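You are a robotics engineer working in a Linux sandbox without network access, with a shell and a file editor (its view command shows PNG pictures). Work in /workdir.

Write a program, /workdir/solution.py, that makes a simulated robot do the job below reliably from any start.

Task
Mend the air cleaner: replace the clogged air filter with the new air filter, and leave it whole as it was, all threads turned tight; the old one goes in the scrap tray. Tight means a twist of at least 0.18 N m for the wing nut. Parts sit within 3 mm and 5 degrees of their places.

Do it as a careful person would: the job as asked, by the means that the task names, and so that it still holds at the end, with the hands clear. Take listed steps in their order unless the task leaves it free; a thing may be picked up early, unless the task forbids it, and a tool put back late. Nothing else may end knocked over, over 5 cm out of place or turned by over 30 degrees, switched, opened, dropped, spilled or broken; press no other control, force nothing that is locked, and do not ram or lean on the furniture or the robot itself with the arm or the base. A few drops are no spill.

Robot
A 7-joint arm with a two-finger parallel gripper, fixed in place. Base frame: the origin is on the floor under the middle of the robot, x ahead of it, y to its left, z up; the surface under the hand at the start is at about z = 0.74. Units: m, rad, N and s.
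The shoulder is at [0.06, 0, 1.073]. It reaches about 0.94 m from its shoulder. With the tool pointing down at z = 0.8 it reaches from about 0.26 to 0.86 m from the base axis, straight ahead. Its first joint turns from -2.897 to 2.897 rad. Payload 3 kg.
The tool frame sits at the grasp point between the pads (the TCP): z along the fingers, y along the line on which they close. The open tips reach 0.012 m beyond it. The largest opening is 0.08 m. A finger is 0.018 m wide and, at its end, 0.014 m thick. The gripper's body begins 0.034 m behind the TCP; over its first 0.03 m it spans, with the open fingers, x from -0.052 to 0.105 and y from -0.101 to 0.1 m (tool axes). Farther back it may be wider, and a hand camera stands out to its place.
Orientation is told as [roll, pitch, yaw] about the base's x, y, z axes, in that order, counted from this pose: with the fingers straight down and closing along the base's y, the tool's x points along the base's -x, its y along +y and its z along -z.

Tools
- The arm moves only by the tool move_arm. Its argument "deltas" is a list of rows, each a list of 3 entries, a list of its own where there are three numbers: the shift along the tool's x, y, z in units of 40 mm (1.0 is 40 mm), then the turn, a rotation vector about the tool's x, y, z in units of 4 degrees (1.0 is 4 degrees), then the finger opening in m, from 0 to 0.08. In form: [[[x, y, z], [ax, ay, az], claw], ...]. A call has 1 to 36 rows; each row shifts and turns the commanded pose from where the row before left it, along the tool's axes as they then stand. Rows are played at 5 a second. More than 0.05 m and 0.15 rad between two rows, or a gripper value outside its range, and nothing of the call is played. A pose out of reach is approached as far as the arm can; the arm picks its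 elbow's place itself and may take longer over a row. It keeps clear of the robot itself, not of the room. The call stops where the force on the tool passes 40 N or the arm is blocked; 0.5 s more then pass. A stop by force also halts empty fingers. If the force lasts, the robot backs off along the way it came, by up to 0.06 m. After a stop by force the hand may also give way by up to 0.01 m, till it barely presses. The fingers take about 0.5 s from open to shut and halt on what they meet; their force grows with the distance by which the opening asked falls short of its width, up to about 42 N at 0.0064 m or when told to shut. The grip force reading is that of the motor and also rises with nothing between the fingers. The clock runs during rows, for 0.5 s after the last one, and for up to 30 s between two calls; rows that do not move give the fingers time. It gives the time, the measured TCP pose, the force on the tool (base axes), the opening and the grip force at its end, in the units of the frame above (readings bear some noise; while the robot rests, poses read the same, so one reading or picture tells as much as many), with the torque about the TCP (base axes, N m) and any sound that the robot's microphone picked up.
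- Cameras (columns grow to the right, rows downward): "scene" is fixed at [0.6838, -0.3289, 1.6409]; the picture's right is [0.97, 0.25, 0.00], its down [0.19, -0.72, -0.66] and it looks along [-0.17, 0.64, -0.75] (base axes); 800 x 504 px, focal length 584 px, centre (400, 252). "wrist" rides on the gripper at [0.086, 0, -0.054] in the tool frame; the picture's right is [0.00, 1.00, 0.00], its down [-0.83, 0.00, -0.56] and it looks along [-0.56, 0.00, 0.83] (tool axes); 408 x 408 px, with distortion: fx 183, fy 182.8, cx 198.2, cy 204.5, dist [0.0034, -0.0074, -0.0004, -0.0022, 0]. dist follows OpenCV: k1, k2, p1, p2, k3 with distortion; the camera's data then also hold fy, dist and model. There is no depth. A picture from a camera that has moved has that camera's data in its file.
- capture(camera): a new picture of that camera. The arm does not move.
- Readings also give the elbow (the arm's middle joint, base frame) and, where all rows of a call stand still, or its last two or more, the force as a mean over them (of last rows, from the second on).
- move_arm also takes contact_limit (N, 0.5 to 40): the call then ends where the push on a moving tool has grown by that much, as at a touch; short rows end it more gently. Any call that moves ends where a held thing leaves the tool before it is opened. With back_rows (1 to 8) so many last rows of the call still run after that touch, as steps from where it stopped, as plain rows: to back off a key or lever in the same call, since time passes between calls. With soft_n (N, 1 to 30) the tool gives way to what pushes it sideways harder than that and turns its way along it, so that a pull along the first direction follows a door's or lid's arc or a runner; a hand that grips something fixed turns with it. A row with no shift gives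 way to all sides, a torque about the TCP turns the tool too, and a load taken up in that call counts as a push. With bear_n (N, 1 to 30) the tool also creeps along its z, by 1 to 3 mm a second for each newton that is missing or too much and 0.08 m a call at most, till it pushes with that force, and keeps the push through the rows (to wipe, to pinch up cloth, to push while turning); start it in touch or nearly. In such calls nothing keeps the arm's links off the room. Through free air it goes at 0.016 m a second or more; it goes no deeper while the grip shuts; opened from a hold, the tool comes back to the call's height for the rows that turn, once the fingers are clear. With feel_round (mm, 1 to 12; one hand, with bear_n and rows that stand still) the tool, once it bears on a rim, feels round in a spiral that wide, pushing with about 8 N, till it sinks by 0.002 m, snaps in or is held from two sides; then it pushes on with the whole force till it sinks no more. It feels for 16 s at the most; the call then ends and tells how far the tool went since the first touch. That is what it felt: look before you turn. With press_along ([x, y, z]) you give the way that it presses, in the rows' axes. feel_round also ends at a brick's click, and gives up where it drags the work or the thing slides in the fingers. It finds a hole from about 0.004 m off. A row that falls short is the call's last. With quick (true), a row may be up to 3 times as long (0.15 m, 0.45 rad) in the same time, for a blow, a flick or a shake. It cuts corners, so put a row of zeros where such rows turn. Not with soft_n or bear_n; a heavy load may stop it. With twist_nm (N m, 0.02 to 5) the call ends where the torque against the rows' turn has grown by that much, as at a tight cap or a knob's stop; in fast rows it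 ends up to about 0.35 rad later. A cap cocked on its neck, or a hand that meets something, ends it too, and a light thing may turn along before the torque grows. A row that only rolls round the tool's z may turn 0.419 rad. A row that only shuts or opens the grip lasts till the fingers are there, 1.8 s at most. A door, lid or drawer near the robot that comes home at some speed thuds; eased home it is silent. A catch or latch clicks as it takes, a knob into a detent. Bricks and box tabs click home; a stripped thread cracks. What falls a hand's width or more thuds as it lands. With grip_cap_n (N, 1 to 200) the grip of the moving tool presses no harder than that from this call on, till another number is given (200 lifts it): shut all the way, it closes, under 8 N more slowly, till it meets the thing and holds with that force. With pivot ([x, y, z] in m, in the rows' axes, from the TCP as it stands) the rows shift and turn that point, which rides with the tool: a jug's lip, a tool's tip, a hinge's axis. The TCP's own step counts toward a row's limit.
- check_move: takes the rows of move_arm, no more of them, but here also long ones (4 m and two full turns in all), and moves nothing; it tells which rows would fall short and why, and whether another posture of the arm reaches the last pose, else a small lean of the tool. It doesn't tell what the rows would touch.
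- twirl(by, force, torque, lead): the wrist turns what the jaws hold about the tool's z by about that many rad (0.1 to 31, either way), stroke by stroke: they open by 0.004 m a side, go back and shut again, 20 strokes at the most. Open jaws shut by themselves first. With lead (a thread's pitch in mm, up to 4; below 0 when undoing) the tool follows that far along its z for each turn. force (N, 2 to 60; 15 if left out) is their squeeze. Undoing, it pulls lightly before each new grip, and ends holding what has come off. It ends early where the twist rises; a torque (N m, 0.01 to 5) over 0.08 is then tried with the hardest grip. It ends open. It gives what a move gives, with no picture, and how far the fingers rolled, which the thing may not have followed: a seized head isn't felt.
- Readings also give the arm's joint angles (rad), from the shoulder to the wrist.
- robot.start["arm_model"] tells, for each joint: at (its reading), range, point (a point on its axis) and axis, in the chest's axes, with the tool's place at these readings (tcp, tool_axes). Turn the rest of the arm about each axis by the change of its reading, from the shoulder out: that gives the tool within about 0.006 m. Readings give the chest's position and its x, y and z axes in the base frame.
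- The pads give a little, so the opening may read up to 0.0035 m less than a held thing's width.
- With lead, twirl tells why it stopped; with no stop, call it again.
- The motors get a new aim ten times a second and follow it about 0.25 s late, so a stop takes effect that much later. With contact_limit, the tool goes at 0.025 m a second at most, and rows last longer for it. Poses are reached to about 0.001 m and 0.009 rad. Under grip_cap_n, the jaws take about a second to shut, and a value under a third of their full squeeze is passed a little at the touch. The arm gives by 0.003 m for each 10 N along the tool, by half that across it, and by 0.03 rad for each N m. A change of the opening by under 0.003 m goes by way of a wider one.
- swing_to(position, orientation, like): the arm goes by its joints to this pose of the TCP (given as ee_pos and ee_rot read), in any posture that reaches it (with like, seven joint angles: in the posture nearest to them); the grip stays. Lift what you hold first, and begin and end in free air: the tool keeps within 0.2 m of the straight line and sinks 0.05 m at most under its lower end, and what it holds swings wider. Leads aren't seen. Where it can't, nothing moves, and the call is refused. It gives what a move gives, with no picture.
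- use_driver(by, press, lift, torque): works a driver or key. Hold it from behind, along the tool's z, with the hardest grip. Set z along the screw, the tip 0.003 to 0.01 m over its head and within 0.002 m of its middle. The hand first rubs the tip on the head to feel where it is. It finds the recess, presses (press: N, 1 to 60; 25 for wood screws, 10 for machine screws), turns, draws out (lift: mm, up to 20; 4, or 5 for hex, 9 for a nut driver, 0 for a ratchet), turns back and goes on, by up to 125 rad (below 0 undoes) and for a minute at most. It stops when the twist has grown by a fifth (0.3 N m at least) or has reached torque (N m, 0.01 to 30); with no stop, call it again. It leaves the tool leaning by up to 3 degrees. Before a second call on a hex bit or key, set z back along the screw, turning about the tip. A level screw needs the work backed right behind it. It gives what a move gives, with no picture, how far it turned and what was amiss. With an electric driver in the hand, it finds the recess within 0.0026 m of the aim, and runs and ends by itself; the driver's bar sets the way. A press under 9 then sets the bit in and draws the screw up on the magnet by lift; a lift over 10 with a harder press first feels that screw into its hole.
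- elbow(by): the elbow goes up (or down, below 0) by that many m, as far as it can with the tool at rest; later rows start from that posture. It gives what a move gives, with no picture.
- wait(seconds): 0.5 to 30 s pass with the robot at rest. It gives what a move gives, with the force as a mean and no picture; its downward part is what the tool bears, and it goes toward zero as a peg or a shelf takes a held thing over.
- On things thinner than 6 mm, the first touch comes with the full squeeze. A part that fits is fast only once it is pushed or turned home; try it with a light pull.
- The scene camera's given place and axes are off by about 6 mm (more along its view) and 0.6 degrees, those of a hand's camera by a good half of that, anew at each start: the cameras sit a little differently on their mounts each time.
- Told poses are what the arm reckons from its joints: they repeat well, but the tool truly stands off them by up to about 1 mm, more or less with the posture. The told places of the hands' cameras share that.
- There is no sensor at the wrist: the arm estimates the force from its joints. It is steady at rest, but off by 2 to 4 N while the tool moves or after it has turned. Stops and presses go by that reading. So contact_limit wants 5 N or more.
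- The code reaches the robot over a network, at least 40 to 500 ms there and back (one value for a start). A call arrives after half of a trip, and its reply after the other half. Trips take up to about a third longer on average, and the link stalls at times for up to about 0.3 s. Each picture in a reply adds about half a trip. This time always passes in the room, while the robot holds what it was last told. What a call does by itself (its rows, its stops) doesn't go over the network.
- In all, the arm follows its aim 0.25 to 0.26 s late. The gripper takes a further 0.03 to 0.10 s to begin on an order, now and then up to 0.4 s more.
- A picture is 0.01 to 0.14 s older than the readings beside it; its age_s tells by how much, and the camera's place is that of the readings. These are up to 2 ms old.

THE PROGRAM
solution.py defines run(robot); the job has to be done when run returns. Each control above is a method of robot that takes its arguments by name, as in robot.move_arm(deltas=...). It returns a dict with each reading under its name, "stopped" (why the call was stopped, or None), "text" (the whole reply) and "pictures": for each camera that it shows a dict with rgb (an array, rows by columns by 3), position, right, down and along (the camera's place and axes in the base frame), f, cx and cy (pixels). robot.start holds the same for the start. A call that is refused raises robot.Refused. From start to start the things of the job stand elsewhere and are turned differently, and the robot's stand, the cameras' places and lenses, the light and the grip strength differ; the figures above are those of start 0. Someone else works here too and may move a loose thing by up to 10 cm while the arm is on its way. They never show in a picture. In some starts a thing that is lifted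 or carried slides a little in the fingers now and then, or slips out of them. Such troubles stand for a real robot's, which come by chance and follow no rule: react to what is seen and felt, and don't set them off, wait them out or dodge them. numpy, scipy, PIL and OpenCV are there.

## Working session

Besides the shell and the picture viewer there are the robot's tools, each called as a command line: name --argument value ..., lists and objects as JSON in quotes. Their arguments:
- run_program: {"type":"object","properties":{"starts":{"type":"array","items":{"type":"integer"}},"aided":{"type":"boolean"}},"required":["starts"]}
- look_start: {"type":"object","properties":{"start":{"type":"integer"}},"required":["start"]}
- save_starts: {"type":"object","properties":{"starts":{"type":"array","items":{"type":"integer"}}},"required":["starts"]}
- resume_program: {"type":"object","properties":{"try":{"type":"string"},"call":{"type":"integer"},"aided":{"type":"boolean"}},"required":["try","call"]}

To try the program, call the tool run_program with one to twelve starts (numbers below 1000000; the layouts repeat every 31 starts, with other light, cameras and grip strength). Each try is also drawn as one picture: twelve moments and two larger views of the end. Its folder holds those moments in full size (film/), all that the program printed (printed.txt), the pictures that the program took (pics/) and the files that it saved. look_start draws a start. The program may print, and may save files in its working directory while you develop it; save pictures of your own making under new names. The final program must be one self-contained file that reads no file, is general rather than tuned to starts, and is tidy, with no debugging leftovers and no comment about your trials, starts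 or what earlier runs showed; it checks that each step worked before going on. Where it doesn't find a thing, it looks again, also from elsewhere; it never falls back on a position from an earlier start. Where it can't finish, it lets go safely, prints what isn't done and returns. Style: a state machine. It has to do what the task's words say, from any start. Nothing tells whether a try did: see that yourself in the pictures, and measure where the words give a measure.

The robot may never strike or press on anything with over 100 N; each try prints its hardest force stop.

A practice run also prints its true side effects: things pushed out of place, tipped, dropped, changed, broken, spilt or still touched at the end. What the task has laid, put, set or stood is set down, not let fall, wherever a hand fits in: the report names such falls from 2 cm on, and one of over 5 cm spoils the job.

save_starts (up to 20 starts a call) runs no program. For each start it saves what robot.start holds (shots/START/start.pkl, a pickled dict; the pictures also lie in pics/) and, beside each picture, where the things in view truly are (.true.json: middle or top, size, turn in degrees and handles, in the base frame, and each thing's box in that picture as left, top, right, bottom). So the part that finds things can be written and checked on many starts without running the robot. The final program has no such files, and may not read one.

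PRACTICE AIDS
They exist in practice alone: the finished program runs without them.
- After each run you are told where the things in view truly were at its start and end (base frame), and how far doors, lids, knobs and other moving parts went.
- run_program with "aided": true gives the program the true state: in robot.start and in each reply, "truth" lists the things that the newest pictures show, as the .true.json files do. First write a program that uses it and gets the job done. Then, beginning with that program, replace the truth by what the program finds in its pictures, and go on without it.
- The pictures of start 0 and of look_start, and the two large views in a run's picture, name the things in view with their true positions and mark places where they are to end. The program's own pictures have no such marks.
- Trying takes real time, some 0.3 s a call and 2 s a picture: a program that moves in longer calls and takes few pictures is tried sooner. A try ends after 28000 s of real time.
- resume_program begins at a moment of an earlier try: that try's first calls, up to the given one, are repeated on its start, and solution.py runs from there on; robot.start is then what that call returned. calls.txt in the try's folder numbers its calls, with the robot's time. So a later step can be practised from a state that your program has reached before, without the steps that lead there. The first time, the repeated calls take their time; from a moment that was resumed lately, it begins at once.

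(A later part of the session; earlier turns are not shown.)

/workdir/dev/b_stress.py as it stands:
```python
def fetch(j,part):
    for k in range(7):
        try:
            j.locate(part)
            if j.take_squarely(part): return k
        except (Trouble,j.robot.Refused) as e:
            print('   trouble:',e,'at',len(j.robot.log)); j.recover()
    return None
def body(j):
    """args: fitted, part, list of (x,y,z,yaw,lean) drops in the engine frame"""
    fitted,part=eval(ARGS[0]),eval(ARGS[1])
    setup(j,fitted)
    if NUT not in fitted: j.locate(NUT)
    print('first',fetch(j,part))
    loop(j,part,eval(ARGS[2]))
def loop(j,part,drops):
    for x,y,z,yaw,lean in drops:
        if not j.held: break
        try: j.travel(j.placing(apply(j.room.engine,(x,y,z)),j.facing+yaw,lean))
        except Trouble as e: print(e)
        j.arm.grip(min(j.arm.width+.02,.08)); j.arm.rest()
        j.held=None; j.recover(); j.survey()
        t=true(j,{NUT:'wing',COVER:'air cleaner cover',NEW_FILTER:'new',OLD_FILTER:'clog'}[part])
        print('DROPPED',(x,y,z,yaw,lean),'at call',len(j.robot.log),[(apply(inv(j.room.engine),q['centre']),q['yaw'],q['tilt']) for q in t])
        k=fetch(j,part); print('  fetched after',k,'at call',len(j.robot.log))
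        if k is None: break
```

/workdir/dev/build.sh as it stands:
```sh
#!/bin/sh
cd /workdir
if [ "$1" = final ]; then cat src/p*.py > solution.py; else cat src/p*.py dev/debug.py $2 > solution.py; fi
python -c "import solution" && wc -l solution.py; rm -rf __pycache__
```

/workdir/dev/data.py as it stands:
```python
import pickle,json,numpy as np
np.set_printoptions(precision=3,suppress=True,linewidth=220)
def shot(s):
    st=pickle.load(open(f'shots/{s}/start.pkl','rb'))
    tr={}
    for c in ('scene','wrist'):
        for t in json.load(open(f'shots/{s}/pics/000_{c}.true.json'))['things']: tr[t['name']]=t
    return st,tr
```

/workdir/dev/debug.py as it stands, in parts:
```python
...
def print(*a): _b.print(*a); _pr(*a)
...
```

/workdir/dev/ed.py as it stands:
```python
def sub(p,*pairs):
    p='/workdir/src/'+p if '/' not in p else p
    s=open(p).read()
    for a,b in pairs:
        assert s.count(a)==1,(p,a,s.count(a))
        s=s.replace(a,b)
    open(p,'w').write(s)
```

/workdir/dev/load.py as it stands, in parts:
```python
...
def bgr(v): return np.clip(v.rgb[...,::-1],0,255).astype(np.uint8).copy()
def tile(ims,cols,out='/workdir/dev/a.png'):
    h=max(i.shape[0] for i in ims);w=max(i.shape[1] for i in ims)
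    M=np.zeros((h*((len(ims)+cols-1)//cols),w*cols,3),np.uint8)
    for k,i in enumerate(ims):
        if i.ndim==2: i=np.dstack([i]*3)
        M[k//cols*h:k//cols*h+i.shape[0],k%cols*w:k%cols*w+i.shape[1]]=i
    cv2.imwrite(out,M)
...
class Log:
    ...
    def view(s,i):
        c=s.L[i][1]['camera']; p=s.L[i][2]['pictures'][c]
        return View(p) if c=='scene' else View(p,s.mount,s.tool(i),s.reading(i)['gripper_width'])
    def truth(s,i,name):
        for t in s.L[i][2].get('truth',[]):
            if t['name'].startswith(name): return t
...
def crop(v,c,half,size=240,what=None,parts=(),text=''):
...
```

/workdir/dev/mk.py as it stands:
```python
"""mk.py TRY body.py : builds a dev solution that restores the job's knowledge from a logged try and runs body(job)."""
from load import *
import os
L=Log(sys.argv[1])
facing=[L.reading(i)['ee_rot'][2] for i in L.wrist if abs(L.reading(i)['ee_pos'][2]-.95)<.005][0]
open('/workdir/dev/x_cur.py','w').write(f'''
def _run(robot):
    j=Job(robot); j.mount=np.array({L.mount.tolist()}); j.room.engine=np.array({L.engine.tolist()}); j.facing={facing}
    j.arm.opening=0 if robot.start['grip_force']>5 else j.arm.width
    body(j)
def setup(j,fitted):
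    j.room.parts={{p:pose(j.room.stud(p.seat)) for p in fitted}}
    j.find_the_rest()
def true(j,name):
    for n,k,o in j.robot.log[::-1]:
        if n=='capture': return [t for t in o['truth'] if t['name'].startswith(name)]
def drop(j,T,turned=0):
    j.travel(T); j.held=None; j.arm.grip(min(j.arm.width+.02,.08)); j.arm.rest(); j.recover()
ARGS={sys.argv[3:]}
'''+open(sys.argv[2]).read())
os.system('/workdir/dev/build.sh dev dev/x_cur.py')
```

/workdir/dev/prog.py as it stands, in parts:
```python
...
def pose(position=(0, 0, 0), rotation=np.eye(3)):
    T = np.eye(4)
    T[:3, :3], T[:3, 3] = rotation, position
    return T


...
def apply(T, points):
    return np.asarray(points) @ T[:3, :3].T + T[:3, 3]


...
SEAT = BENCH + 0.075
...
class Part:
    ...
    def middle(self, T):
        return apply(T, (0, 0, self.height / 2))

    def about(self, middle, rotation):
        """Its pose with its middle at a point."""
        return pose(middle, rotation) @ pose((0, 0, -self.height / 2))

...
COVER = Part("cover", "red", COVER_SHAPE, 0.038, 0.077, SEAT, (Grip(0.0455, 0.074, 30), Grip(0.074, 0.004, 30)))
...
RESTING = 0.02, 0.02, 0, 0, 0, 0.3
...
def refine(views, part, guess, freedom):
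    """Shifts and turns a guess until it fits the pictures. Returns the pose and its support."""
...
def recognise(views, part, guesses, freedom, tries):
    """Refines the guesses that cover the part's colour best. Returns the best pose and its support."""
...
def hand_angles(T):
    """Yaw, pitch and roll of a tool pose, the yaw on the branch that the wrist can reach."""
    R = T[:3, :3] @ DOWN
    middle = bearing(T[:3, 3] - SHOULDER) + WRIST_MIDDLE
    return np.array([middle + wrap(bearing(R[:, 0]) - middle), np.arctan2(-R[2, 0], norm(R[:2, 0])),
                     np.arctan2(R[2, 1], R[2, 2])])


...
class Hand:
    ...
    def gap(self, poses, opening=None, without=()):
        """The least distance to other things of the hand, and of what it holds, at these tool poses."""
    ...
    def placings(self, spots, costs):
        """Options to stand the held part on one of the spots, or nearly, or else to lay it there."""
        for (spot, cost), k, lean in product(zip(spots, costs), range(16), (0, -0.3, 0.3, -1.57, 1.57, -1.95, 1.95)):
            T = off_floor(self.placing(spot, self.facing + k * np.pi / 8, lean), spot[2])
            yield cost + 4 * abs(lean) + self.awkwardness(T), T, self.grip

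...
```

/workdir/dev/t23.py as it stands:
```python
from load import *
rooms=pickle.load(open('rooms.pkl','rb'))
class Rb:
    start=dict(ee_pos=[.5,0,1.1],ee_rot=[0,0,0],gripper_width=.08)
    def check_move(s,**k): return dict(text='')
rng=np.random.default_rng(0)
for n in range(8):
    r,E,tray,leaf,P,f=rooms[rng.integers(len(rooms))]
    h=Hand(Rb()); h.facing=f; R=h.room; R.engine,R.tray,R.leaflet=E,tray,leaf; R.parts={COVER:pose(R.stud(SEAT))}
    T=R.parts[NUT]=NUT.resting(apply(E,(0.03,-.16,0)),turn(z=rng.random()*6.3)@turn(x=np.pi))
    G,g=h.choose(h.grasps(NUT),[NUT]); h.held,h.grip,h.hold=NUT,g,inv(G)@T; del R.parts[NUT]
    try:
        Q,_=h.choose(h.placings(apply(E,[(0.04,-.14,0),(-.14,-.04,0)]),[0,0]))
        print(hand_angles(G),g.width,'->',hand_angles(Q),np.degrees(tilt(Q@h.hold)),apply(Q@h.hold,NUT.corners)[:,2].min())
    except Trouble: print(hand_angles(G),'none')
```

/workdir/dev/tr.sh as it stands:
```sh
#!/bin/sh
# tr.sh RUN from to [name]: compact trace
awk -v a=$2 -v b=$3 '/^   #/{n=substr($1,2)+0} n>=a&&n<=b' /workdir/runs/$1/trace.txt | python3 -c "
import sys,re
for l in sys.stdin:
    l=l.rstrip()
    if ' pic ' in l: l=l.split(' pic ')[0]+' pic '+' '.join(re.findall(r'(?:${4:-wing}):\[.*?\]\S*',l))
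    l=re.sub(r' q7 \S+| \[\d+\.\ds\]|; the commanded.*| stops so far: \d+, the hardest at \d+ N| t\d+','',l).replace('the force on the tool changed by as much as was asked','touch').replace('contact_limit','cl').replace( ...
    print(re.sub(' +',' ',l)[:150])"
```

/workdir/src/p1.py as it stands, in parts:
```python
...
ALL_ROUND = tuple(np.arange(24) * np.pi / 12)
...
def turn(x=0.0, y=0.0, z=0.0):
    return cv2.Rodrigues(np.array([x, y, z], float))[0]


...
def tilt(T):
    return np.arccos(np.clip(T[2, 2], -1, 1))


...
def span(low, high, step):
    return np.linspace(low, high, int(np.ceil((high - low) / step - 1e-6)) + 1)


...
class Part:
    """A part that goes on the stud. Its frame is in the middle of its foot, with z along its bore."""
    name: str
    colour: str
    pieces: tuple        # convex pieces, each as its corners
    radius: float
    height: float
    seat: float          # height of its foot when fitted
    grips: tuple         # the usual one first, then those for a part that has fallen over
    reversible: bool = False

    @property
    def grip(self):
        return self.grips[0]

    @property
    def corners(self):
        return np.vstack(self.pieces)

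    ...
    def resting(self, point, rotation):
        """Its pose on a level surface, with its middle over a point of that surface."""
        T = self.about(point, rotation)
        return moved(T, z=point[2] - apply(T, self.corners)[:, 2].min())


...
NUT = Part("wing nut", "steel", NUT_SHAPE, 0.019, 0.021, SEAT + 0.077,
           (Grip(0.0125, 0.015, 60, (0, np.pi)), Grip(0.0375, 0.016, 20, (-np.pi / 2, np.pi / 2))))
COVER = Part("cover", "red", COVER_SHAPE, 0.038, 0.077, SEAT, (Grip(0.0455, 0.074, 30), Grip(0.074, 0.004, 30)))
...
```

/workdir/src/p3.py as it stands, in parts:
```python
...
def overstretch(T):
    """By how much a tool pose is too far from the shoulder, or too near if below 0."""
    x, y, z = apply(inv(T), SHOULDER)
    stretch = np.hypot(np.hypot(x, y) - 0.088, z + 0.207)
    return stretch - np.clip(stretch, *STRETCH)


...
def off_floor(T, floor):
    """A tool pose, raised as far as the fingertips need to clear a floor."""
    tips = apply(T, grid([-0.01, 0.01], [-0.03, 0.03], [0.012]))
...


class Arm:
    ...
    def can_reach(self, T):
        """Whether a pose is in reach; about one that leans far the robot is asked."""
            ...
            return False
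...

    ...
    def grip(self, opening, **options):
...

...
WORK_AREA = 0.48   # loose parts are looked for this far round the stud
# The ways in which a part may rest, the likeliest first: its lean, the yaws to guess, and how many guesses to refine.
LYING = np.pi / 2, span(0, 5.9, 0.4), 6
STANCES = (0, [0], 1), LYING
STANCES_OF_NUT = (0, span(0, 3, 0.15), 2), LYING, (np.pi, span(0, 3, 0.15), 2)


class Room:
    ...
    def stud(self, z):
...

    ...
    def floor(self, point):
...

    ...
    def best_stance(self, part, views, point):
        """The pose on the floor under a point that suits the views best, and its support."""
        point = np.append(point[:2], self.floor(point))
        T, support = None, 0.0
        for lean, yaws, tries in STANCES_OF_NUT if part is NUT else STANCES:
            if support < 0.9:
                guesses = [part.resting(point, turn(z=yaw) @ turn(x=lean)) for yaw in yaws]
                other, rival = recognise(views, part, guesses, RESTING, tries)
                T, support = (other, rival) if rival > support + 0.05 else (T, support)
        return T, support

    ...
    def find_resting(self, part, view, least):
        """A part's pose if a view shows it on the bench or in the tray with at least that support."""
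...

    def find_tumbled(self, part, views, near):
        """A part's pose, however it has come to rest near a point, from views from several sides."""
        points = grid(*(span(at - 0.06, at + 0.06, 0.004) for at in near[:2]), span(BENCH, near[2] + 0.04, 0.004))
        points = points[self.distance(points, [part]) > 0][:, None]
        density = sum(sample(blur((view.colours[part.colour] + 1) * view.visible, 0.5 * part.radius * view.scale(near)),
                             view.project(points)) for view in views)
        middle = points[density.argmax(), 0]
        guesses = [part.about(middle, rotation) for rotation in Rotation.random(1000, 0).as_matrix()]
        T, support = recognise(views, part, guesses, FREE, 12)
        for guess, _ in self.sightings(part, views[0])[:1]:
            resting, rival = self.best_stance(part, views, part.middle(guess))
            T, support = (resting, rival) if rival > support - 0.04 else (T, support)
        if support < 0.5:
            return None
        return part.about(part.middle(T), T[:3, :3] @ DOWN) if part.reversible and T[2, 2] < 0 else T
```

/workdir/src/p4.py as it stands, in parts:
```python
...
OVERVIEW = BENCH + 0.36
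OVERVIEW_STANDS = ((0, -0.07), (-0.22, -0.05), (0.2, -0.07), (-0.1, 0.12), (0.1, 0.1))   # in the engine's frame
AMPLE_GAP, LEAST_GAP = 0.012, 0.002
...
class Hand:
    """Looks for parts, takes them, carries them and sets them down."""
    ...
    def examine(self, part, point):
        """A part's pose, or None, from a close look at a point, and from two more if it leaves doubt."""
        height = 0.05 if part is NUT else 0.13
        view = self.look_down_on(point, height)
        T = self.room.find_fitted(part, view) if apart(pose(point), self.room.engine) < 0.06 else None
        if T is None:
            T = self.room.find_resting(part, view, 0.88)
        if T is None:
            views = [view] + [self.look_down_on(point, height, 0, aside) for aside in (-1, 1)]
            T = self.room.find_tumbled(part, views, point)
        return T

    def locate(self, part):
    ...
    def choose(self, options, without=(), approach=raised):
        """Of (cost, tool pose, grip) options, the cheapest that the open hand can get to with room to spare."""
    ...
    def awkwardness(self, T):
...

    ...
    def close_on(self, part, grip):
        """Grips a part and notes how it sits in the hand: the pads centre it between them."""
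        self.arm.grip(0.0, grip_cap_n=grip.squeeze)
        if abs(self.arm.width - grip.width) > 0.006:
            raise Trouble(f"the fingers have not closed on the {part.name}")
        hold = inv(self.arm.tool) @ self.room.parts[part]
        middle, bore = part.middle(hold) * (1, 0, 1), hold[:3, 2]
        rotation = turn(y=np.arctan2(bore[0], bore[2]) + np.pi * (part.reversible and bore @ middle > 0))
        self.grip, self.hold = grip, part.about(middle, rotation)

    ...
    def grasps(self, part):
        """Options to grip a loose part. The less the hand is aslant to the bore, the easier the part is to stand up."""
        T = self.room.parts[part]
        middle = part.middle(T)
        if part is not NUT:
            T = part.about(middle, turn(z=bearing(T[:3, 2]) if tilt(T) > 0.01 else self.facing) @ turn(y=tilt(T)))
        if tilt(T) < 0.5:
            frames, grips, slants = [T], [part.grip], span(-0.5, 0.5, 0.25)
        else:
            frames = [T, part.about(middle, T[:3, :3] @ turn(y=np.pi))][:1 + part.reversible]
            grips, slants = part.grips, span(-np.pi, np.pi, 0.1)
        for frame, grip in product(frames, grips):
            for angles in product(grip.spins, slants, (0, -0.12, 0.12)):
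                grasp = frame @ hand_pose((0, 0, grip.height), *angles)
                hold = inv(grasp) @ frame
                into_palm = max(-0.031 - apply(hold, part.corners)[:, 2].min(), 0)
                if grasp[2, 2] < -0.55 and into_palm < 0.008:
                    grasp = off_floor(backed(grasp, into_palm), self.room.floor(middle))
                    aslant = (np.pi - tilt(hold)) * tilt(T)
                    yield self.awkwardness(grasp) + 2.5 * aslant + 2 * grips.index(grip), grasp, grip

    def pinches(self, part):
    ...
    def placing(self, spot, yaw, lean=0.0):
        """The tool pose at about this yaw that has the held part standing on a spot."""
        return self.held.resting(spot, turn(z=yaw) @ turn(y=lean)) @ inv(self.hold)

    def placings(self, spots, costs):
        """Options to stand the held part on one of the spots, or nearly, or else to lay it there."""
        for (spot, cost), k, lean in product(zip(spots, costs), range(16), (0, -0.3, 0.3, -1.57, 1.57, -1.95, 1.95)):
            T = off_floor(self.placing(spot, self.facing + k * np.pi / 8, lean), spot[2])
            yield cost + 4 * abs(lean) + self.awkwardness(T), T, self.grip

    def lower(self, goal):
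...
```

```bash
cd /workdir && dev/tr.sh 033_start10 4 40 | grep "pic\|recog\|follow\|examine\|sightings\|trouble" | cut -c1-170; echo ...;  dev/tr.sh 033_start10 224 290 | grep "pic\|recog\|follow\|examine\|choose\|lower\|grip_cap\|trouble" | sed 's/<generator object Hand.//; s/at 0x[0-9a-f]*>//' | cut -c1-140
```

```text
 #5 pic wing:[0.437 -0.278 0.75]y0.0t0
 #7 pic wing:[0.437 -0.278 0.75]y0.0t0
 sightings(wing nut) -> ((<[ 0.4443 -0.2771 0.761 ] yaw -6.5 tilt 180.0> 0.7436) (<[ 0.378 -0.1248 0.7468] yaw 79.8 tilt 90.0> 0.3514)) 
 #9 pic wing:[0.437 -0.278 0.75]y0.0t0
 sightings(wing nut) -> ((<[ 0.4357 -0.2782 0.74 ] yaw 175.2 tilt 0.0> 0.8889)) 
 examine(wing nut [ 0.4443 -0.2771 0.7505]) -> <[ 0.4357 -0.2782 0.74 ] yaw 175.2 tilt 0.0> 
 #11 pic wing:[0.437 -0.278 0.75]y0.0t0
 sightings(wing nut) -> ((<[ 0.437 -0.2775 0.761 ] yaw 3.5 tilt 180.0> 0.8929)) 
 examine(wing nut [ 0.4357 -0.2782 0.7505]) -> <[ 0.437 -0.2775 0.761 ] yaw 3.5 tilt 180.0> 
 #13 pic wing:[0.437 -0.278 0.75]y0.0t0
 follow <[ 0.437 -0.2775 0.761 ] yaw 3.5 tilt 180.0> (<[ 0.4421 -0.2785 0.761 ] yaw 3.9 tilt 180.0> 0.1965)
 trouble: the wing nut is no longer where it was at 14
 #17 pic wing:[0.437 -0.278 0.75]y0.0t0
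 sightings(wing nut) -> ((<[ 0.4366 -0.2782 0.761 ] yaw -1.4 tilt 180.0> 0.9464) (<[ 0.3858 -0.1464 0.74 ] yaw 95.7 tilt 0.0> 0.4362)) 
 examine(wing nut [ 0.437 -0.2775 0.7505]) -> <[ 0.4366 -0.2782 0.761 ] yaw -1.4 tilt 180.0> 
 #19 pic wing:[0.437 -0.278 0.75]y0.0t0
 follow <[ 0.4366 -0.2782 0.761 ] yaw -1.4 tilt 180.0> (<[ 0.4486 -0.2787 0.761 ] yaw -4.0 tilt 180.0> 0.3656)
 trouble: the wing nut is no longer where it was at 20
 #23 pic wing:[0.437 -0.278 0.75]y0.0t0
 sightings(wing nut) -> ((<[ 0.4376 -0.2771 0.761 ] yaw 4.3 tilt 180.0> 0.9107)) 
 examine(wing nut [ 0.4366 -0.2782 0.7505]) -> <[ 0.4376 -0.2771 0.761 ] yaw 4.3 tilt 180.0> 
 #25 pic wing:[0.437 -0.278 0.75]y0.0t0
 follow <[ 0.4376 -0.2771 0.761 ] yaw 4.3 tilt 180.0> (<[ 0.4483 -0.2777 0.761 ] yaw -1.2 tilt 180.0> 0.2908)
 trouble: the wing nut is no longer where it was at 26
 #29 pic wing:[0.437 -0.278 0.75]y0.0t0
 sightings(wing nut) -> ((<[ 0.4381 -0.2787 0.761 ] yaw 176.4 tilt 180.0> 0.9608)) 
 examine(wing nut [ 0.4376 -0.2771 0.7505]) -> <[ 0.4381 -0.2787 0.761 ] yaw 176.4 tilt 180.0> 
 #31 pic wing:[0.437 -0.278 0.75]y0.0t0
 follow <[ 0.4381 -0.2787 0.761 ] yaw 176.4 tilt 180.0> (<[ 0.4492 -0.2786 0.761 ] yaw 173.8 tilt 180.0> 0.3454)
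 trouble: the wing nut is no longer where it was at 32
 #35 pic wing:[0.437 -0.278 0.75]y0.0t0
 sightings(wing nut) -> ((<[ 0.4393 -0.2771 0.761 ] yaw 4.3 tilt 180.0> 0.8235)) 
 #37 pic wing:[0.437 -0.278 0.75]y0.0t0
 #39 pic wing:[0.437 -0.278 0.75]y0.0t0
 recognise (<[ 0.4373 -0.2765 0.7401] yaw 0.2 tilt 5.3> 0.9622)
 sightings(wing nut) -> ((<[ 0.4393 -0.2771 0.761 ] yaw 4.3 tilt 180.0> 0.8235)) 
 examine(wing nut [ 0.4381 -0.2787 0.7505]) -> <[ 0.4371 -0.2783 0.74 ] yaw 0.3 tilt 0.0> 
...
 #225 pic wing:[0.442 -0.168 0.746]y-89.0t90
 #227 pic wing:[0.442 -0.168 0.746]y-89.0t90
 examine(wing nut [ 0.4471 -0.1655 0.7468]) -> <[ 0.4523 -0.1678 0.7468] yaw -88.2 tilt 90.0> 
 choose(grasps  (wing nut)) -> (<[ 0.4363 -0.1683 0.7563] yaw -178.2 tilt 155.7> Grip(width=0.0375 height=0.0
 #229 pic wing:[0.442 -0.168 0.746]y-89.0t90
 follow <[ 0.4523 -0.1678 0.7468] yaw -88.2 tilt 90.0> (<[ 0.453 -0.1679 0.7468] yaw -87.8 tilt 90.0> 0.9859)
 #231 r1 {'grip_cap_n': 20} [0.4365 -0.1677 0.7569] [0.0 -0.422 0.031] F [0.1 -0.7 0.5] Mz -0.02 w 0.0374
 choose(placings ) -> (<[ 0.537 -0.0889 0.7601] yaw -89.4 tilt 131.4> Grip(width=0.0375 height=0.016 squeeze=
 #236 pic wing:[0.567 -0.097 0.86]y-90.0t66
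 lower(<[ 0.537 -0.0889 0.7601] yaw -89.4 tilt 131.4>) -> -0.0004 
 #242 pic wing:[0.538 -0.094 0.75]y0.0t0
 examine(wing nut [ 0.5375 -0.0973 0.7517]) -> <[ 0.5389 -0.0937 0.761 ] yaw -0.4 tilt 180.0> 
 choose(grasps  (wing nut)) -> (<[ 0.5389 -0.0937 0.7565] yaw -90.4 tilt 128.6> Grip(width=0.0375 height=0.01
 #245 pic wing:[0.538 -0.094 0.75]y0.0t0
 follow <[ 0.5389 -0.0937 0.761 ] yaw -0.4 tilt 180.0> (<[ 0.5368 -0.0945 0.761 ] yaw 0.2 tilt 180.0> 0.9828)
 #247 r1 {'grip_cap_n': 20} [0.539 -0.0938 0.757] [0.009 0.895 1.574] F [0.0 -0.8 -0.6] Mz 0.09 w 0.0374
 choose(placings ) -> (<[ 0.4518 -0.3173 0.7638] yaw -179.4 tilt 163.0> Grip(width=0.0375 height=0.016 squeez
 #250 pic wing:[0.492 -0.318 0.867]y-90.0t51
 lower(<[ 0.4518 -0.3173 0.7638] yaw -179.4 tilt 163.0>) -> -0.0057 
 #256 pic wing:[0.45 -0.318 0.746]y-91.0t114
 #258 pic wing:[0.45 -0.318 0.746]y-91.0t114
 #260 pic wing:[0.45 -0.318 0.746]y-91.0t114
 recognise (<[ 0.4537 -0.3101 0.7502] yaw -128.9 tilt 130.2> 0.5315)
 examine(wing nut [ 0.4585 -0.3169 0.7558]) -> <[ 0.4591 -0.3173 0.7468] yaw -90.0 tilt 90.0> 
 choose(grasps  (wing nut)) -> (<[ 0.4431 -0.3173 0.7563] yaw -180.0 tilt 155.7> Grip(width=0.0375 height=0.0
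 #262 pic wing:[0.45 -0.318 0.746]y-91.0t114
 follow <[ 0.4591 -0.3173 0.7468] yaw -90.0 tilt 90.0> (<[ 0.4628 -0.3185 0.7468] yaw -92.1 tilt 90.0> 0.7778)
 #264 r1 {'grip_cap_n': 20} [0.4427 -0.3174 0.7565] [0.003 -0.424 0.002] F [0.6 -0.4 0.7] Mz -0.04 w 0.0372
 choose(placings ) -> (<[ 0.537 -0.0895 0.7605] yaw -89.4 tilt 131.5> Grip(width=0.0375 height=0.016 squeeze=
 #269 pic wing:[0.569 -0.096 0.859]y-90.0t90
 lower(<[ 0.537 -0.0895 0.7605] yaw -89.4 tilt 131.5>) -> 0.0004 
 #275 pic wing:[0.537 -0.105 0.746]y1.0t90
 examine(wing nut [ 0.5373 -0.0973 0.7524]) -> <[ 0.5374 -0.0943 0.7468] yaw -1.7 tilt 90.0> 
 choose(grasps  (wing nut)) -> (<[ 0.537 -0.1103 0.7534] yaw 88.3 tilt 178.6> Grip(width=0.0375 height=0.016 
 #277 pic wing:[0.537 -0.105 0.746]y1.0t90
 follow <[ 0.5374 -0.0943 0.7468] yaw -1.7 tilt 90.0> (<[ 0.5372 -0.0952 0.7468] yaw -0.4 tilt 90.0> 0.8841)
 #279 r1 {'grip_cap_n': 20} [0.5373 -0.1099 0.7543] [0.002 0.024 -1.602] F [0.7 0.9 1.3] Mz 0.07 w 0.0374
 choose(placings ) -> (<[ 0.463 -0.3172 0.7665] yaw -179.4 tilt 178.7> Grip(width=0.0375 height=0.016 squeeze
 #282 pic wing:[0.483 -0.318 0.863]y93.0t89
 lower(<[ 0.463 -0.3172 0.7665] yaw -179.4 tilt 178.7>) -> -0.0057 
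 #288 pic wing:[0.458 -0.318 0.746]y93.0t90
 examine(wing nut [ 0.4583 -0.3173 0.7533]) -> <[ 0.4486 -0.3186 0.7468] yaw 92.4 tilt 90.0> 
 choose(grasps  (wing nut)) -> (<[ 0.4646 -0.3179 0.7534] yaw -177.6 tilt 178.6> Grip(width=0.0375 height=0.0
 #290 pic wing:[0.458 -0.318 0.746]y93.0t90
 follow <[ 0.4486 -0.3186 0.7468] yaw 92.4 tilt 90.0> (<[ 0.448 -0.318 0.7468] yaw 91.9 tilt 90.0> 0.9275)
```

```bash
cd /workdir/dev && cat > e36.py <<'E'
from ed import sub
sub('p3.py',
('''# The ways in which a part may rest, the likeliest first: its lean, the yaws to guess, and how many guesses to refine.
LYING = np.pi / 2, span(0, 5.9, 0.4), 6
STANCES = (0, [0], 1), LYING
STANCES_OF_NUT = (0, span(0, 3, 0.15), 2), LYING, (np.pi, span(0, 3, 0.15), 2)
''',''),
('''        """The pose on the floor under a point that suits the views best, and its support."""
        point = np.append(point[:2], self.floor(point))
        T, support = None, 0.0
        for lean, yaws, tries in STANCES_OF_NUT if part is NUT else STANCES:
            if support < 0.9:
                guesses = [part.resting(point, turn(z=yaw) @ turn(x=lean)) for yaw in yaws]
                other, rival = recognise(views, part, guesses, RESTING, tries)
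                T, support = (other, rival) if rival > support + 0.05 else (T, support)
''','''        """The resting pose under a point that suits the views best, and its support. One view can't tell rare ones."""
        point = np.append(point[:2], self.floor(point))
        T, support = None, 0.0
        for lean in part.stances if len(views) > 1 else part.stances[:2]:
            if support < 0.9:
                yaws, tries = (span(0, 5.9, 0.4), 6) if lean else (span(0, 3, 0.15) if part is NUT else [0], 2)
                guesses = [part.resting(point, turn(z=yaw) @ turn(x=lean)) for yaw in yaws]
                other, rival = recognise(views, part, guesses, RESTING, tries)
                T, support = (other, rival) if rival > support + 0.05 else (T, support)
'''))
sub('p1.py',
('''    reversible: bool = False
''','''    stances: tuple = (0, np.pi / 2)   # the leans at which it can rest
    reversible: bool = False
'''),
('''(-np.pi / 2, np.pi / 2))))''','''(-np.pi / 2, np.pi / 2))),
           stances=(0, np.pi / 2, 2.0, np.pi))'''))
sub('p4.py',
('''        if T is None:
            T = self.room.find_resting(part, view, 0.88)
        if T is None:
''','''        if T is None:
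            T = self.room.find_resting(part, view, 0.88)
            # From above the nut looks the same either way up, so one look will only do where it was stood.
            if part is NUT and T is not None and norm((T - self.room.parts.get(NUT, 0))[:3, 3]) > 0.008:
                T = None
        if T is None:
'''),
('''(0, -0.3, 0.3, -1.57, 1.57, -1.95, 1.95)):
            T = off_floor(self.placing(spot, self.facing + k * np.pi / 8, lean), spot[2])
            yield cost + 4 * abs(lean) + self.awkwardness(T), T, self.grip
''','''leans):
            T = off_floor(self.placing(spot, self.facing + aside, lean), spot[2])
            turned_away = np.sin(lean) * np.cos(aside) * (abs(lean) > 1)
            yield cost + 6 * abs(lean) + 2 * turned_away + self.awkwardness(T), T, self.grip
'''),
('''        for (spot, cost), k, lean in product(zip(spots, costs), range(16), ''','''        leans = np.unique(np.outer((-1, 1), (0, 0.3, 0.5, np.pi / 2, 2.0)))
        for (spot, cost), aside, lean in product(zip(spots, costs), ALL_ROUND[::2], '''),
('or nearly, or else to lay it there.','or nearly, or else to lay it with its top to us.'),
('''                    aslant = (np.pi - tilt(hold)) * tilt(T)
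                    yield self.awkwardness(grasp) + 2.5 * aslant + 2 * grips.index(grip), grasp, grip
''','''                    aslant = 2.5 * abs(angles[1]) * tilt(T) + 5 * (not -0.9 < angles[1] < 1.4)
                    yield self.awkwardness(grasp) + aslant + 2 * grips.index(grip), grasp, grip
'''))
E
python e36.py; OMP_NUM_THREADS=1 python t23.py; sed -i 's/turn(x=np.pi))/turn(x=np.pi\/2))/' t23.py; OMP_NUM_THREADS=1 python t23.py; python mk.py 012_start10 b_stress.py '[NEW_FILTER,COVER]' NUT '[(0.02,-0.03,0.18,1.3,0),(-0.02,-0.03,0.18,1.3,0),(-0.03,-0.035,0.18,1.0,0),(0.004,-0.02,0.18,1.5,0),(0.03,-0.04,0.18,1.0,0),(-0.04,-0.01,0.18,1.2,0)]'
```

```text
[ 1.7   -0.399 -0.   ] 0.0125 -> [2.112 0.743 0.   ] 114.59155902616465 0.74
[3.4   0.898 0.   ] 0.0125 -> [-0.775 -0.244 -0.   ] 114.59155902616465 0.74
[-1.16   0.898 -0.   ] 0.0125 -> [ 1.837 -0.244 -0.   ] 114.59155902616465 0.74
[-0.533 -0.399 -0.   ] 0.0125 -> [-1.561  0.743  0.   ] 114.59155902616465 0.74
[ 1.454 -0.399  0.   ] 0.0125 -> [ 1.332  0.743 -0.   ] 114.59155902616465 0.74
[ 3.425  0.898 -0.   ] 0.0125 -> [ 0.005 -0.244 -0.   ] 114.59155902616465 0.74
[-1.143  0.898 -0.   ] 0.0125 -> [-0.763 -0.244 -0.   ] 114.59155902616465 0.74
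[ 0.017  0.898 -0.   ] 0.0125 -> [ 0.    -0.244 -0.   ] 114.59155902616465 0.74
[0.129 0.823 0.   ] none
[ 1.829 -0.424  0.   ] none
1495 solution.pyTraceback (most recent call last):
  File "/workdir/dev/t23.py", line 11, in <module>
    G,g=h.choose(h.grasps(NUT),[NUT]); h.held,h.grip,h.hold=NUT,g,inv(G)@T; del R.parts[NUT]
        ~~~~~~~~^^^^^^^^^^^^^^^^^^^^^
  File "/workdir/dev/prog.py", line 863, in choose
    raise Trouble("there is no room for the hand")
prog.Trouble: there is no room for the hand
```

resume_program --try "012_start10" --call 174 --aided true

```text
start 10: the program ran to its end; ended at 949 s after 307 calls; force stops 0; side effects: none; picture: runs/034_start10/film.png
truly, at the start (base frame, m): new air filter middle [0.581, -0.171, 0.766], turned 140.0 degrees; air cleaner cover middle [0.578, -0.237, 0.853], turned -90.0 degrees; wing nut middle [0.578, -0.237, 0.902], turned -90.0 degrees; scrap top [0.603, -0.497, 0.744], turned -90.0 degrees
truly, at the end (base frame, m): air cleaner cover middle [0.577, -0.237, 0.854], turned -90.0 degrees; wing nut middle [0.537, -0.097, 0.75], turned 91.0 degrees; clogged air filter middle [0.608, -0.496, 0.77], turned -90.0 degrees; scrap top [0.603, -0.497, 0.744], turned -90.0 degrees; air cleaner leaflet middle [0.816, 0.084, 0.873], turned -104.0 degrees; scrap tray middle [0.603, -0.497, 0.756], turned -90.0 degrees
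first 0
DROPPED (0.02, -0.03, 0.18, 1.3, 0) at call 28 [(array([ 0.0631, -0.2878,  0.006 ]), 14.0, 90)]
   trouble: there is no room for the hand at 49
   trouble: there is no room for the hand at 99
   trouble: there is no room for the hand at 130
   trouble: the wing nut is no longer where it was at 175
   trouble: the wing nut is no longer where it was at 227
  fetched after None at call 308
```

```bash
cd /workdir && dev/tr.sh 034_start10 28 230 | grep "pic\|recog\|follow\|examine\|choose\|lower\|grip_cap\|trouble\|check_move" | sed 's/<generator object Hand.//; s/at 0x[0-9a-f]*>//' | cut -c1-120 | uniq -f2 | head -120; grep -n "def grasps" -A22 src/p4.py
```

```text
 #29 pic wing:[0.29 -0.301 0.746]y14.0t90
 recognise (None 0.0000)
 #33 pic wing:[0.29 -0.301 0.746]y14.0t90
 recognise (<[ 0.597 -0.1864 0.9244] yaw 15.7 tilt 49.5> 0.1876)
 examine(wing nut [ 0.5776 -0.2368 0.9025]) -> None 
 #37 pic wing:[0.29 -0.301 0.746]y14.0t90
 recognise (<[ 0.3849 -0.1408 0.7383] yaw 176.8 tilt 91.1> 0.5186)
 examine(wing nut [ 0.3839 -0.1297 0.7505]) -> <[ 0.3849 -0.1408 0.7383] yaw 176.8 tilt 91.1> 
 choose(pinches ) -> (<[ 0.3851 -0.1355 0.7532] yaw 180.0 tilt 180.0> Grip(width=0.08 height=0 squeeze=15 spi
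 #44 r1 {'grip_cap_n': 15} [0.3854 -0.1351 0.7531] [-0.002 -0.002 -0.004] F [1.0 0.2 0.9] Mz 0.04 w 0.0
 lower(<[ 0.4375 -0.2826 0.769 ] yaw 180.0 tilt 180.0>) -> -0.0062 
 trouble: there is no room for the hand at 49
 #52 pic wing:[0.29 -0.301 0.746]y14.0t90
 recognise (None 0.0000)
 examine(wing nut [ 0.4377 -0.2773 0.7539]) -> None 
 #58 pic wing:[0.29 -0.301 0.746]y14.0t90
 recognise (None 0.0000)
 #62 pic wing:[0.29 -0.301 0.746]y14.0t90
 recognise (<[ 0.5903 -0.1898 0.9315] yaw 151.3 tilt 107.1> 0.1639)
 examine(wing nut [ 0.5776 -0.2368 0.9025]) -> None 
 #66 pic wing:[0.29 -0.301 0.746]y14.0t90
 recognise (<[ 0.3804 -0.1166 0.7389] yaw -168.2 tilt 85.5> 0.4391)
 examine(wing nut [ 0.3863 -0.1244 0.7468]) -> None 
 #72 pic wing:[0.29 -0.301 0.746]y14.0t90
 recognise (<[ 0.3762 -0.1187 0.7468] yaw -122.2 tilt 119.7> 0.3806)
 examine(wing nut [ 0.3894 -0.121 0.7468]) -> None 
 #80 pic wing:[0.29 -0.301 0.746]y14.0t90
 recognise (<[ 0.3813 -0.1156 0.7367] yaw 178.7 tilt 75.5> 0.5548)
 examine(wing nut [ 0.3623 -0.1406 0.7468]) -> <[ 0.3813 -0.1156 0.7367] yaw 178.7 tilt 75.5> 
 choose(pinches ) -> (<[ 0.3824 -0.1376 0.7532] yaw 180.0 tilt 180.0> Grip(width=0.08 height=0 squeeze=15 spi
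 #94 r1 {'grip_cap_n': 15} [0.3825 -0.1381 0.7524] [0.0 0.002 -0.003] F [0.1 0.4 -0.2] Mz -0.33 w 0.0
 lower(<[ 0.4367 -0.2894 0.7673] yaw 180.0 tilt 180.0>) -> -0.0047 
 trouble: there is no room for the hand at 99
 #102 pic wing:[0.29 -0.301 0.746]y14.0t90
 recognise (None 0.0000)
 examine(wing nut [ 0.4377 -0.2773 0.7535]) -> None 
 #108 pic wing:[0.29 -0.301 0.746]y14.0t90
 recognise (None 0.0000)
 #112 pic wing:[0.29 -0.301 0.746]y14.0t90
 recognise (<[ 0.5946 -0.1804 0.9217] yaw -153.7 tilt 70.2> 0.2104)
 examine(wing nut [ 0.5776 -0.2368 0.9025]) -> None 
 #116 pic wing:[0.29 -0.301 0.746]y14.0t90
 recognise (<[ 0.3849 -0.1417 0.7415] yaw 170.8 tilt 96.1> 0.5024)
 examine(wing nut [ 0.3889 -0.1262 0.7468]) -> <[ 0.3849 -0.1417 0.7415] yaw 170.8 tilt 96.1> 
 choose(pinches ) -> (<[ 0.3852 -0.1365 0.7532] yaw 180.0 tilt 180.0> Grip(width=0.08 height=0 squeeze=15 spi
 #123 r1 {'grip_cap_n': 15} [0.3853 -0.1365 0.7529] [0.0 -0.002 0.002] F [0.0 -0.7 -0.6] Mz -0.12 w 0.0
 lower(<[ 0.4374 -0.2826 0.768 ] yaw 180.0 tilt 180.0>) -> -0.0061 
 trouble: there is no room for the hand at 130
 #133 pic wing:[0.29 -0.301 0.746]y14.0t90
 recognise (None 0.0000)
 examine(wing nut [ 0.4377 -0.2773 0.7552]) -> None 
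 #139 pic wing:[0.29 -0.301 0.746]y14.0t90
 recognise (None 0.0000)
 #143 pic wing:[0.29 -0.301 0.746]y14.0t90
 recognise (<[ 0.5939 -0.1817 0.922 ] yaw -156.4 tilt 67.3> 0.2261)
 examine(wing nut [ 0.5776 -0.2368 0.9025]) -> None 
 #147 pic wing:[0.29 -0.301 0.746]y14.0t90
 recognise (<[ 0.3795 -0.1166 0.7391] yaw -162.7 tilt 91.1> 0.4546)
 examine(wing nut [ 0.3893 -0.1334 0.7468]) -> None 
 #153 pic wing:[0.29 -0.301 0.746]y14.0t90
 recognise (<[ 0.3793 -0.1182 0.7416] yaw -161.4 tilt 94.5> 0.4657)
 examine(wing nut [ 0.3894 -0.1218 0.7468]) -> None 
 #161 pic wing:[0.29 -0.301 0.746]y14.0t90
 recognise (<[ 0.3802 -0.1171 0.7338] yaw -18.6 tilt 64.0> 0.5064)
 examine(wing nut [ 0.3625 -0.1407 0.7468]) -> <[ 0.3802 -0.1171 0.7338] yaw -18.6 tilt 64.0> 
 choose(grasps  (wing nut)) -> (<[ 0.3841 -0.13 0.7648] yaw 127.7 tilt 156.3> Grip(width=0.0125 height=0.015 
 #174 pic wing:[0.29 -0.301 0.746]y14.0t90
 follow <[ 0.3802 -0.1171 0.7338] yaw -18.6 tilt 64.0> (<[ 0.3814 -0.1151 0.7338] yaw -5.6 tilt 64.0> 0.3333)
 trouble: the wing nut is no longer where it was at 175
 #178 pic wing:[0.29 -0.301 0.746]y14.0t90
 recognise (<[ 0.3821 -0.1179 0.7367] yaw 166.4 tilt 72.5> 0.4330)
 examine(wing nut [ 0.3829 -0.1262 0.7384]) -> None 
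 #184 pic wing:[0.29 -0.301 0.746]y14.0t90
 recognise (None 0.0000)
 #188 pic wing:[0.29 -0.301 0.746]y14.0t90
 recognise (<[ 0.5956 -0.1798 0.9152] yaw 34.8 tilt 62.9> 0.1966)
 examine(wing nut [ 0.5776 -0.2368 0.9025]) -> None 
 #192 pic wing:[0.29 -0.301 0.746]y14.0t90
 recognise (<[ 0.3815 -0.1412 0.744 ] yaw 159.0 tilt 97.0> 0.4874)
 examine(wing nut [ 0.3885 -0.1334 0.7468]) -> None 
 #198 pic wing:[0.29 -0.301 0.746]y14.0t90
 recognise (<[ 0.3803 -0.116 0.7372] yaw -6.7 tilt 68.1> 0.4312)
 examine(wing nut [ 0.3959 -0.1253 0.7505]) -> None 
 #206 pic wing:[0.29 -0.301 0.746]y14.0t90
 recognise (<[ 0.3738 -0.1207 0.7453] yaw 67.3 tilt 108.8> 0.4291)
 examine(wing nut [ 0.3874 -0.132 0.7468]) -> None 
 #214 pic wing:[0.29 -0.301 0.746]y14.0t90
 recognise (<[ 0.3797 -0.1168 0.7408] yaw -158.9 tilt 99.6> 0.5029)
 examine(wing nut [ 0.3621 -0.1408 0.7468]) -> <[ 0.3797 -0.1168 0.7408] yaw -158.9 tilt 99.6> 
 #224 check_move every row is in reach
 choose(grasps  (wing nut)) -> (<[ 0.3816 -0.1315 0.7683] yaw -74.9 tilt 144.8> Grip(width=0.0125 height=0.01
 #226 pic wing:[0.29 -0.301 0.746]y14.0t90
 follow <[ 0.3797 -0.1168 0.7408] yaw -158.9 tilt 99.6> (<[ 0.3826 -0.1219 0.7408] yaw -160.7 tilt 99.6> 0.3898)
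 trouble: the wing nut is no longer where it was at 227
 #230 pic wing:[0.29 -0.301 0.746]y14.0t90
178:    def grasps(self, part):
179-        """Options to grip a loose part. The less the hand is aslant to the bore, the easier the part is to stand up."""
180-        T = self.room.parts[part]
181-        middle = part.middle(T)
182-        if part is not NUT:
183-            T = part.about(middle, turn(z=bearing(T[:3, 2]) if tilt(T) > 0.01 else self.facing) @ turn(y=tilt(T)))
184-        if tilt(T) < 0.5:
185-            frames, grips, slants = [T], [part.grip], span(-0.5, 0.5, 0.25)
186-        else:
187-            frames = [T, part.about(middle, T[:3, :3] @ turn(y=np.pi))][:1 + part.reversible]
188-            grips, slants = part.grips, span(-np.pi, np.pi, 0.1)
189-        for frame, grip in product(frames, grips):
190-            for angles in product(grip.spins, slants, (0, -0.12, 0.12)):
191-                grasp = frame @ hand_pose((0, 0, grip.height), *angles)
192-                hold = inv(grasp) @ frame
193-                into_palm = max(-0.031 - apply(hold, part.corners)[:, 2].min(), 0)
194-                if grasp[2, 2] < -0.55 and into_palm < 0.008:
195-                    grasp = off_floor(backed(grasp, into_palm), self.room.floor(middle))
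196-                    aslant = 2.5 * abs(angles[1]) * tilt(T) + 5 * (not -0.9 < angles[1] < 1.4)
197-                    yield self.awkwardness(grasp) + aslant + 2 * grips.index(grip), grasp, grip
198-
199-    def pinches(self, part):
200-        """Options to get a piece of a loose part between the wide open fingers, no matter how."""
```

```bash
cd /workdir/dev && cat > t24.py <<'E'
from load import *
L=Log('034_start10:012_start10'); ims=[]
for i in (29,78):
    t=L.truth(i,'wing'); v=L.view(i); c=np.array(t['centre'])
    ims+=[bgr(v),((v.colours['steel']*v.visible+1)*127).astype(np.uint8),crop(v,c,.06,408)]
tile(ims,3)
E
python t24.py; cat >> t23.py <<'E'
E
python - <<'E'
import sys; sys.argv=['x']
src=open('t23.py').read().replace("except Trouble: print(hand_angles(G),'none')","""except Trouble:
        print(hand_angles(G),'none',[(round(c,1),round(h.gap([T],g.opening),4)) for c,T,g in sorted(h.placings(apply(E,[(0.04,-.14,0)]),[0]),key=lambda o:o[0])][:30]); break""")
exec(src)
E
```

```text
[0.129 0.823 0.   ] none [(np.float64(2.2), -1.0), (np.float64(2.5), -1.0), (np.float64(2.5), -1.0), (np.float64(2.7), -1.0), (np.float64(2.7), -1.0), (np.float64(2.9), -1.0), (np.float64(2.9), -1.0), (np.float64(3.1), -1.0), (np.float64(3.1), -1.0), (np.float64(3.3), -1.0), (np.float64(3.3), -1.0), (np.float64(3.5), -1.0), (np.float64(7.2), -1.0), (np.float64(7.2), -1.0), (np.float64(7.2), -1.0), (np.float64(7.2), -1.0), (np.float64(7.4), -1.0), (np.float64(7.4), -1.0), (np.float64(7.4), -1.0), (np.float64(7.4), -1.0), (np.float64(7.6), -1.0), (np.float64(7.6), -1.0), (np.float64(7.6), -1.0), (np.float64(7.6), -1.0), (np.float64(7.8), -1.0), (np.float64(7.8), -1.0), (np.float64(7.9), -1.0), (np.float64(7.9), -1.0), (np.float64(8.1), -1.0), (np.float64(8.1), -1.0)]
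```

View /workdir/dev/a.png

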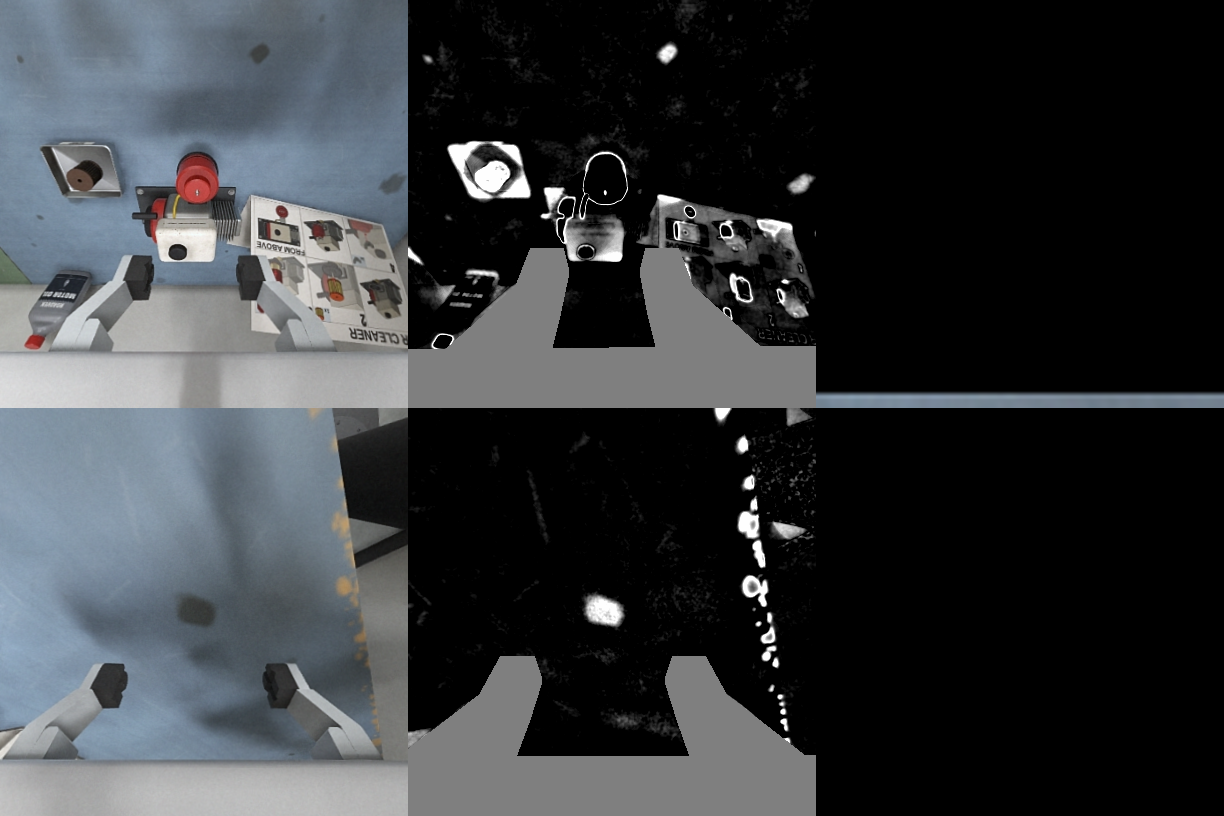

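```bash
cd /workdir/dev && cat > e37.py <<'E'
from ed import sub
sub('p3.py',
('''        if support < 0.5:
            return None
''','''        if T is None or support < (0.66 if part is NUT and T[2, 3] < SEAT else 0.5):   # stains look a bit like the nut
            return None
'''))
sub('p4.py',
('''OVERVIEW_STANDS = ((0, -0.07), (-0.22, -0.05), (0.2, -0.07), (-0.1, 0.12), (0.1, 0.1))   # in the engine's frame''',
'''OVERVIEW_STANDS = ((0, -0.07), (-0.2, -0.14), (0.15, -0.14), (-0.2, 0.1), (0.1, 0.1))   # in the engine's frame'''),
('''        self.grip, self.hold = grip, part.about(middle, rotation)''','''        self.grip, self.hold = grip, part.about(middle, rotation @ turn(z=grip.spins[0]))'''),
('''        return self.held.resting(spot, turn(z=yaw) @ turn(y=lean)) @ inv(self.hold)''',
'''        return self.held.resting(spot, turn(z=yaw) @ turn(y=lean) @ turn(z=self.grip.spins[0])) @ inv(self.hold)'''))
E
python e37.py; cat > t23.py <<'E'
from load import *
rooms=pickle.load(open('rooms.pkl','rb'))
class Rb:
    start=dict(ee_pos=[.5,0,1.1],ee_rot=[0,0,0],gripper_width=.08)
    def check_move(s,**k): return dict(text='')
rng=np.random.default_rng(0)
for n in range(14):
    r,E,tray,leaf,P,f=rooms[rng.integers(len(rooms))]
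    h=Hand(Rb()); h.facing=f; R=h.room; R.engine,R.tray,R.leaflet=E,tray,leaf; R.parts={COVER:pose(R.stud(SEAT))}
    T=R.parts[NUT]=NUT.resting(apply(E,(0.03,-.16,0)),turn(z=rng.random()*6.3)@turn(x=np.pi/2))
    for k in range(4):
        try: G,g=h.choose(h.grasps(NUT),[NUT])
        except Trouble:
            print(r,'nograsp',T[:3,3],T[:3,2],[(round(h.gap([G],g.opening,[NUT]),3),round(overstretch(G),3),h.arm.can_reach(G)) for c,G,g in sorted(h.grasps(NUT),key=lambda o:o[0]) if h.gap([G],g.opening,[NUT])>-1][:40]); break
        b=(inv(G)@T)[:3,2]
        h.held,h.grip,h.hold=NUT,g,NUT.about(NUT.middle(inv(G)@T),turn(y=np.arctan2(b[0],b[2]))@turn(z=g.spins[0])); del R.parts[NUT]
        Q,_=h.choose(h.placings(apply(E,[(0.04,-.14,0),(-.14,-.04,0)]),[0,0]))
        T=Q@h.hold; h.held=None
        print(hand_angles(G),g.width,'->',hand_angles(Q),round(np.degrees(tilt(T))),end=' | ')
        if tilt(T)<.6: break
        R.parts[NUT]=T
    print()
E
OMP_NUM_THREADS=1 python t23.py | sed 's/np.float64//g' | cut -c1-700
```

```text
[0.129 0.823 0.   ] 0.0375 -> [ 1.588 -0.448 -0.   ] 17 | 
[ 1.829 -0.424  0.   ] 0.0375 -> [1.843 0.847 0.   ] 17 | 
012_start21 nograsp [0.53  0.075 0.747] [-0.917 -0.4    0.   ] [((-0.002), (0.0), np.True_), ((-0.002), (0.0), np.True_), ((-0.002), (0.0), np.True_), ((-0.001), (0.0), False), ((-0.001), (0.0), False), ((-0.001), (0.0), False), ((-0.001), (0.0), np.True_), ((-0.002), (0.0), np.True_), ((-0.001), (0.0), False), ((-0.001), (0.0), False), ((-0.002), (0.0), np.True_), ((-0.002), (0.0), False), ((-0.002), (0.0), False), ((-0.002), (0.0), False), ((-0.001), (0.0), False), ((-0.002), (0.0), False), ((-0.002), (0.0), np.True_), ((-0.002), (0.0), False), ((-0.001), (0.0), np.True_), ((-0.002), (0.0), False), ((-0.007), (0.0), np.True_),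 ((-0.002), (0.0), False), ((-0.012), (0.0), True), ((-0.007), (

[-2.104  0.923  0.   ] 0.0375 -> [ 0.01  -0.348  0.   ] 17 | 
[-0.117 -0.424  0.   ] 0.0375 -> [1.855 0.847 0.   ] 17 | 
[1.854 0.125 0.   ] 0.0375 -> [4.194 0.125 0.   ] 90 | [ 1.052 -0.424 -0.   ] 0.0375 -> [2.623 0.847 0.   ] 17 | 
[ 0.427 -0.424  0.   ] 0.0375 -> [1.855 0.847 0.   ] 17 | 
[ 1.588 -0.424  0.   ] 0.0375 -> [2.618 0.847 0.   ] 17 | 
[ 1.782 -0.424  0.   ] 0.0375 -> [2.618 0.847 0.   ] 17 | 
[3.026 0.923 0.   ] 0.0375 -> [ 1.588 -0.348  0.   ] 17 | 
[ 0.726 -0.424  0.   ] 0.0375 -> [2.635 0.847 0.   ] 17 | 
012_start4 nograsp [0.522 0.061 0.747] [-0.266  0.964  0.   ] [((-0.005), (0.0), True), ((-0.004), (0.0), True), ((-0.004), (0.0), True), ((-0.002), (0.0), np.True_), ((-0.001), (0.0), np.True_), ((-0.002), (0.0), np.True_), ((-0.006), (0.0), True), ((-0.003), (0.0), True), ((-0.002), (0.0), np.True_), ((-0.001), (0.0), np.True_), ((-0.002), (0.0), np.True_), ((-0.001), (0.0), np.True_), ((-0.001), (0.0), np.True_), ((-0.001), (0.0), np.True_), ((-0.001), (0.0), np.True_), ((-0.0), (0.0), np.True_), ((-0.0), (0.0), np.True_), ((-0.001), (0.0), np.True_), ((-0.001), (0.0), np.True_), ((-0.001), (0.0), np.True_), ((-0.001), (0.0), np.True_), ((-0.002), (0.0), np.True_), ((-0.002), (0.0), np.Tr

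[ 1.092 -0.075  0.   ] 0.0375 -> [-1.304 -0.075 -0.   ] 90 | [ 1.837 -0.424 -0.   ] 0.0375 -> [-1.304  0.847  0.   ] 17 | 
[ 1.749 -0.424  0.   ] 0.0375 -> [1.855 0.847 0.   ] 17 | 
```

```bash
cd /workdir/dev && python mk.py 012_start10 b_stress.py '[NEW_FILTER,COVER]' NUT '[(0.02,-0.03,0.18,1.3,0),(-0.02,-0.03,0.18,1.3,0),(-0.03,-0.035,0.18,1.0,0),(0.004,-0.02,0.18,1.5,0),(0.03,-0.04,0.18,1.0,0),(-0.04,-0.01,0.18,1.2,0)]'
```

```text
1495 solution.py
```

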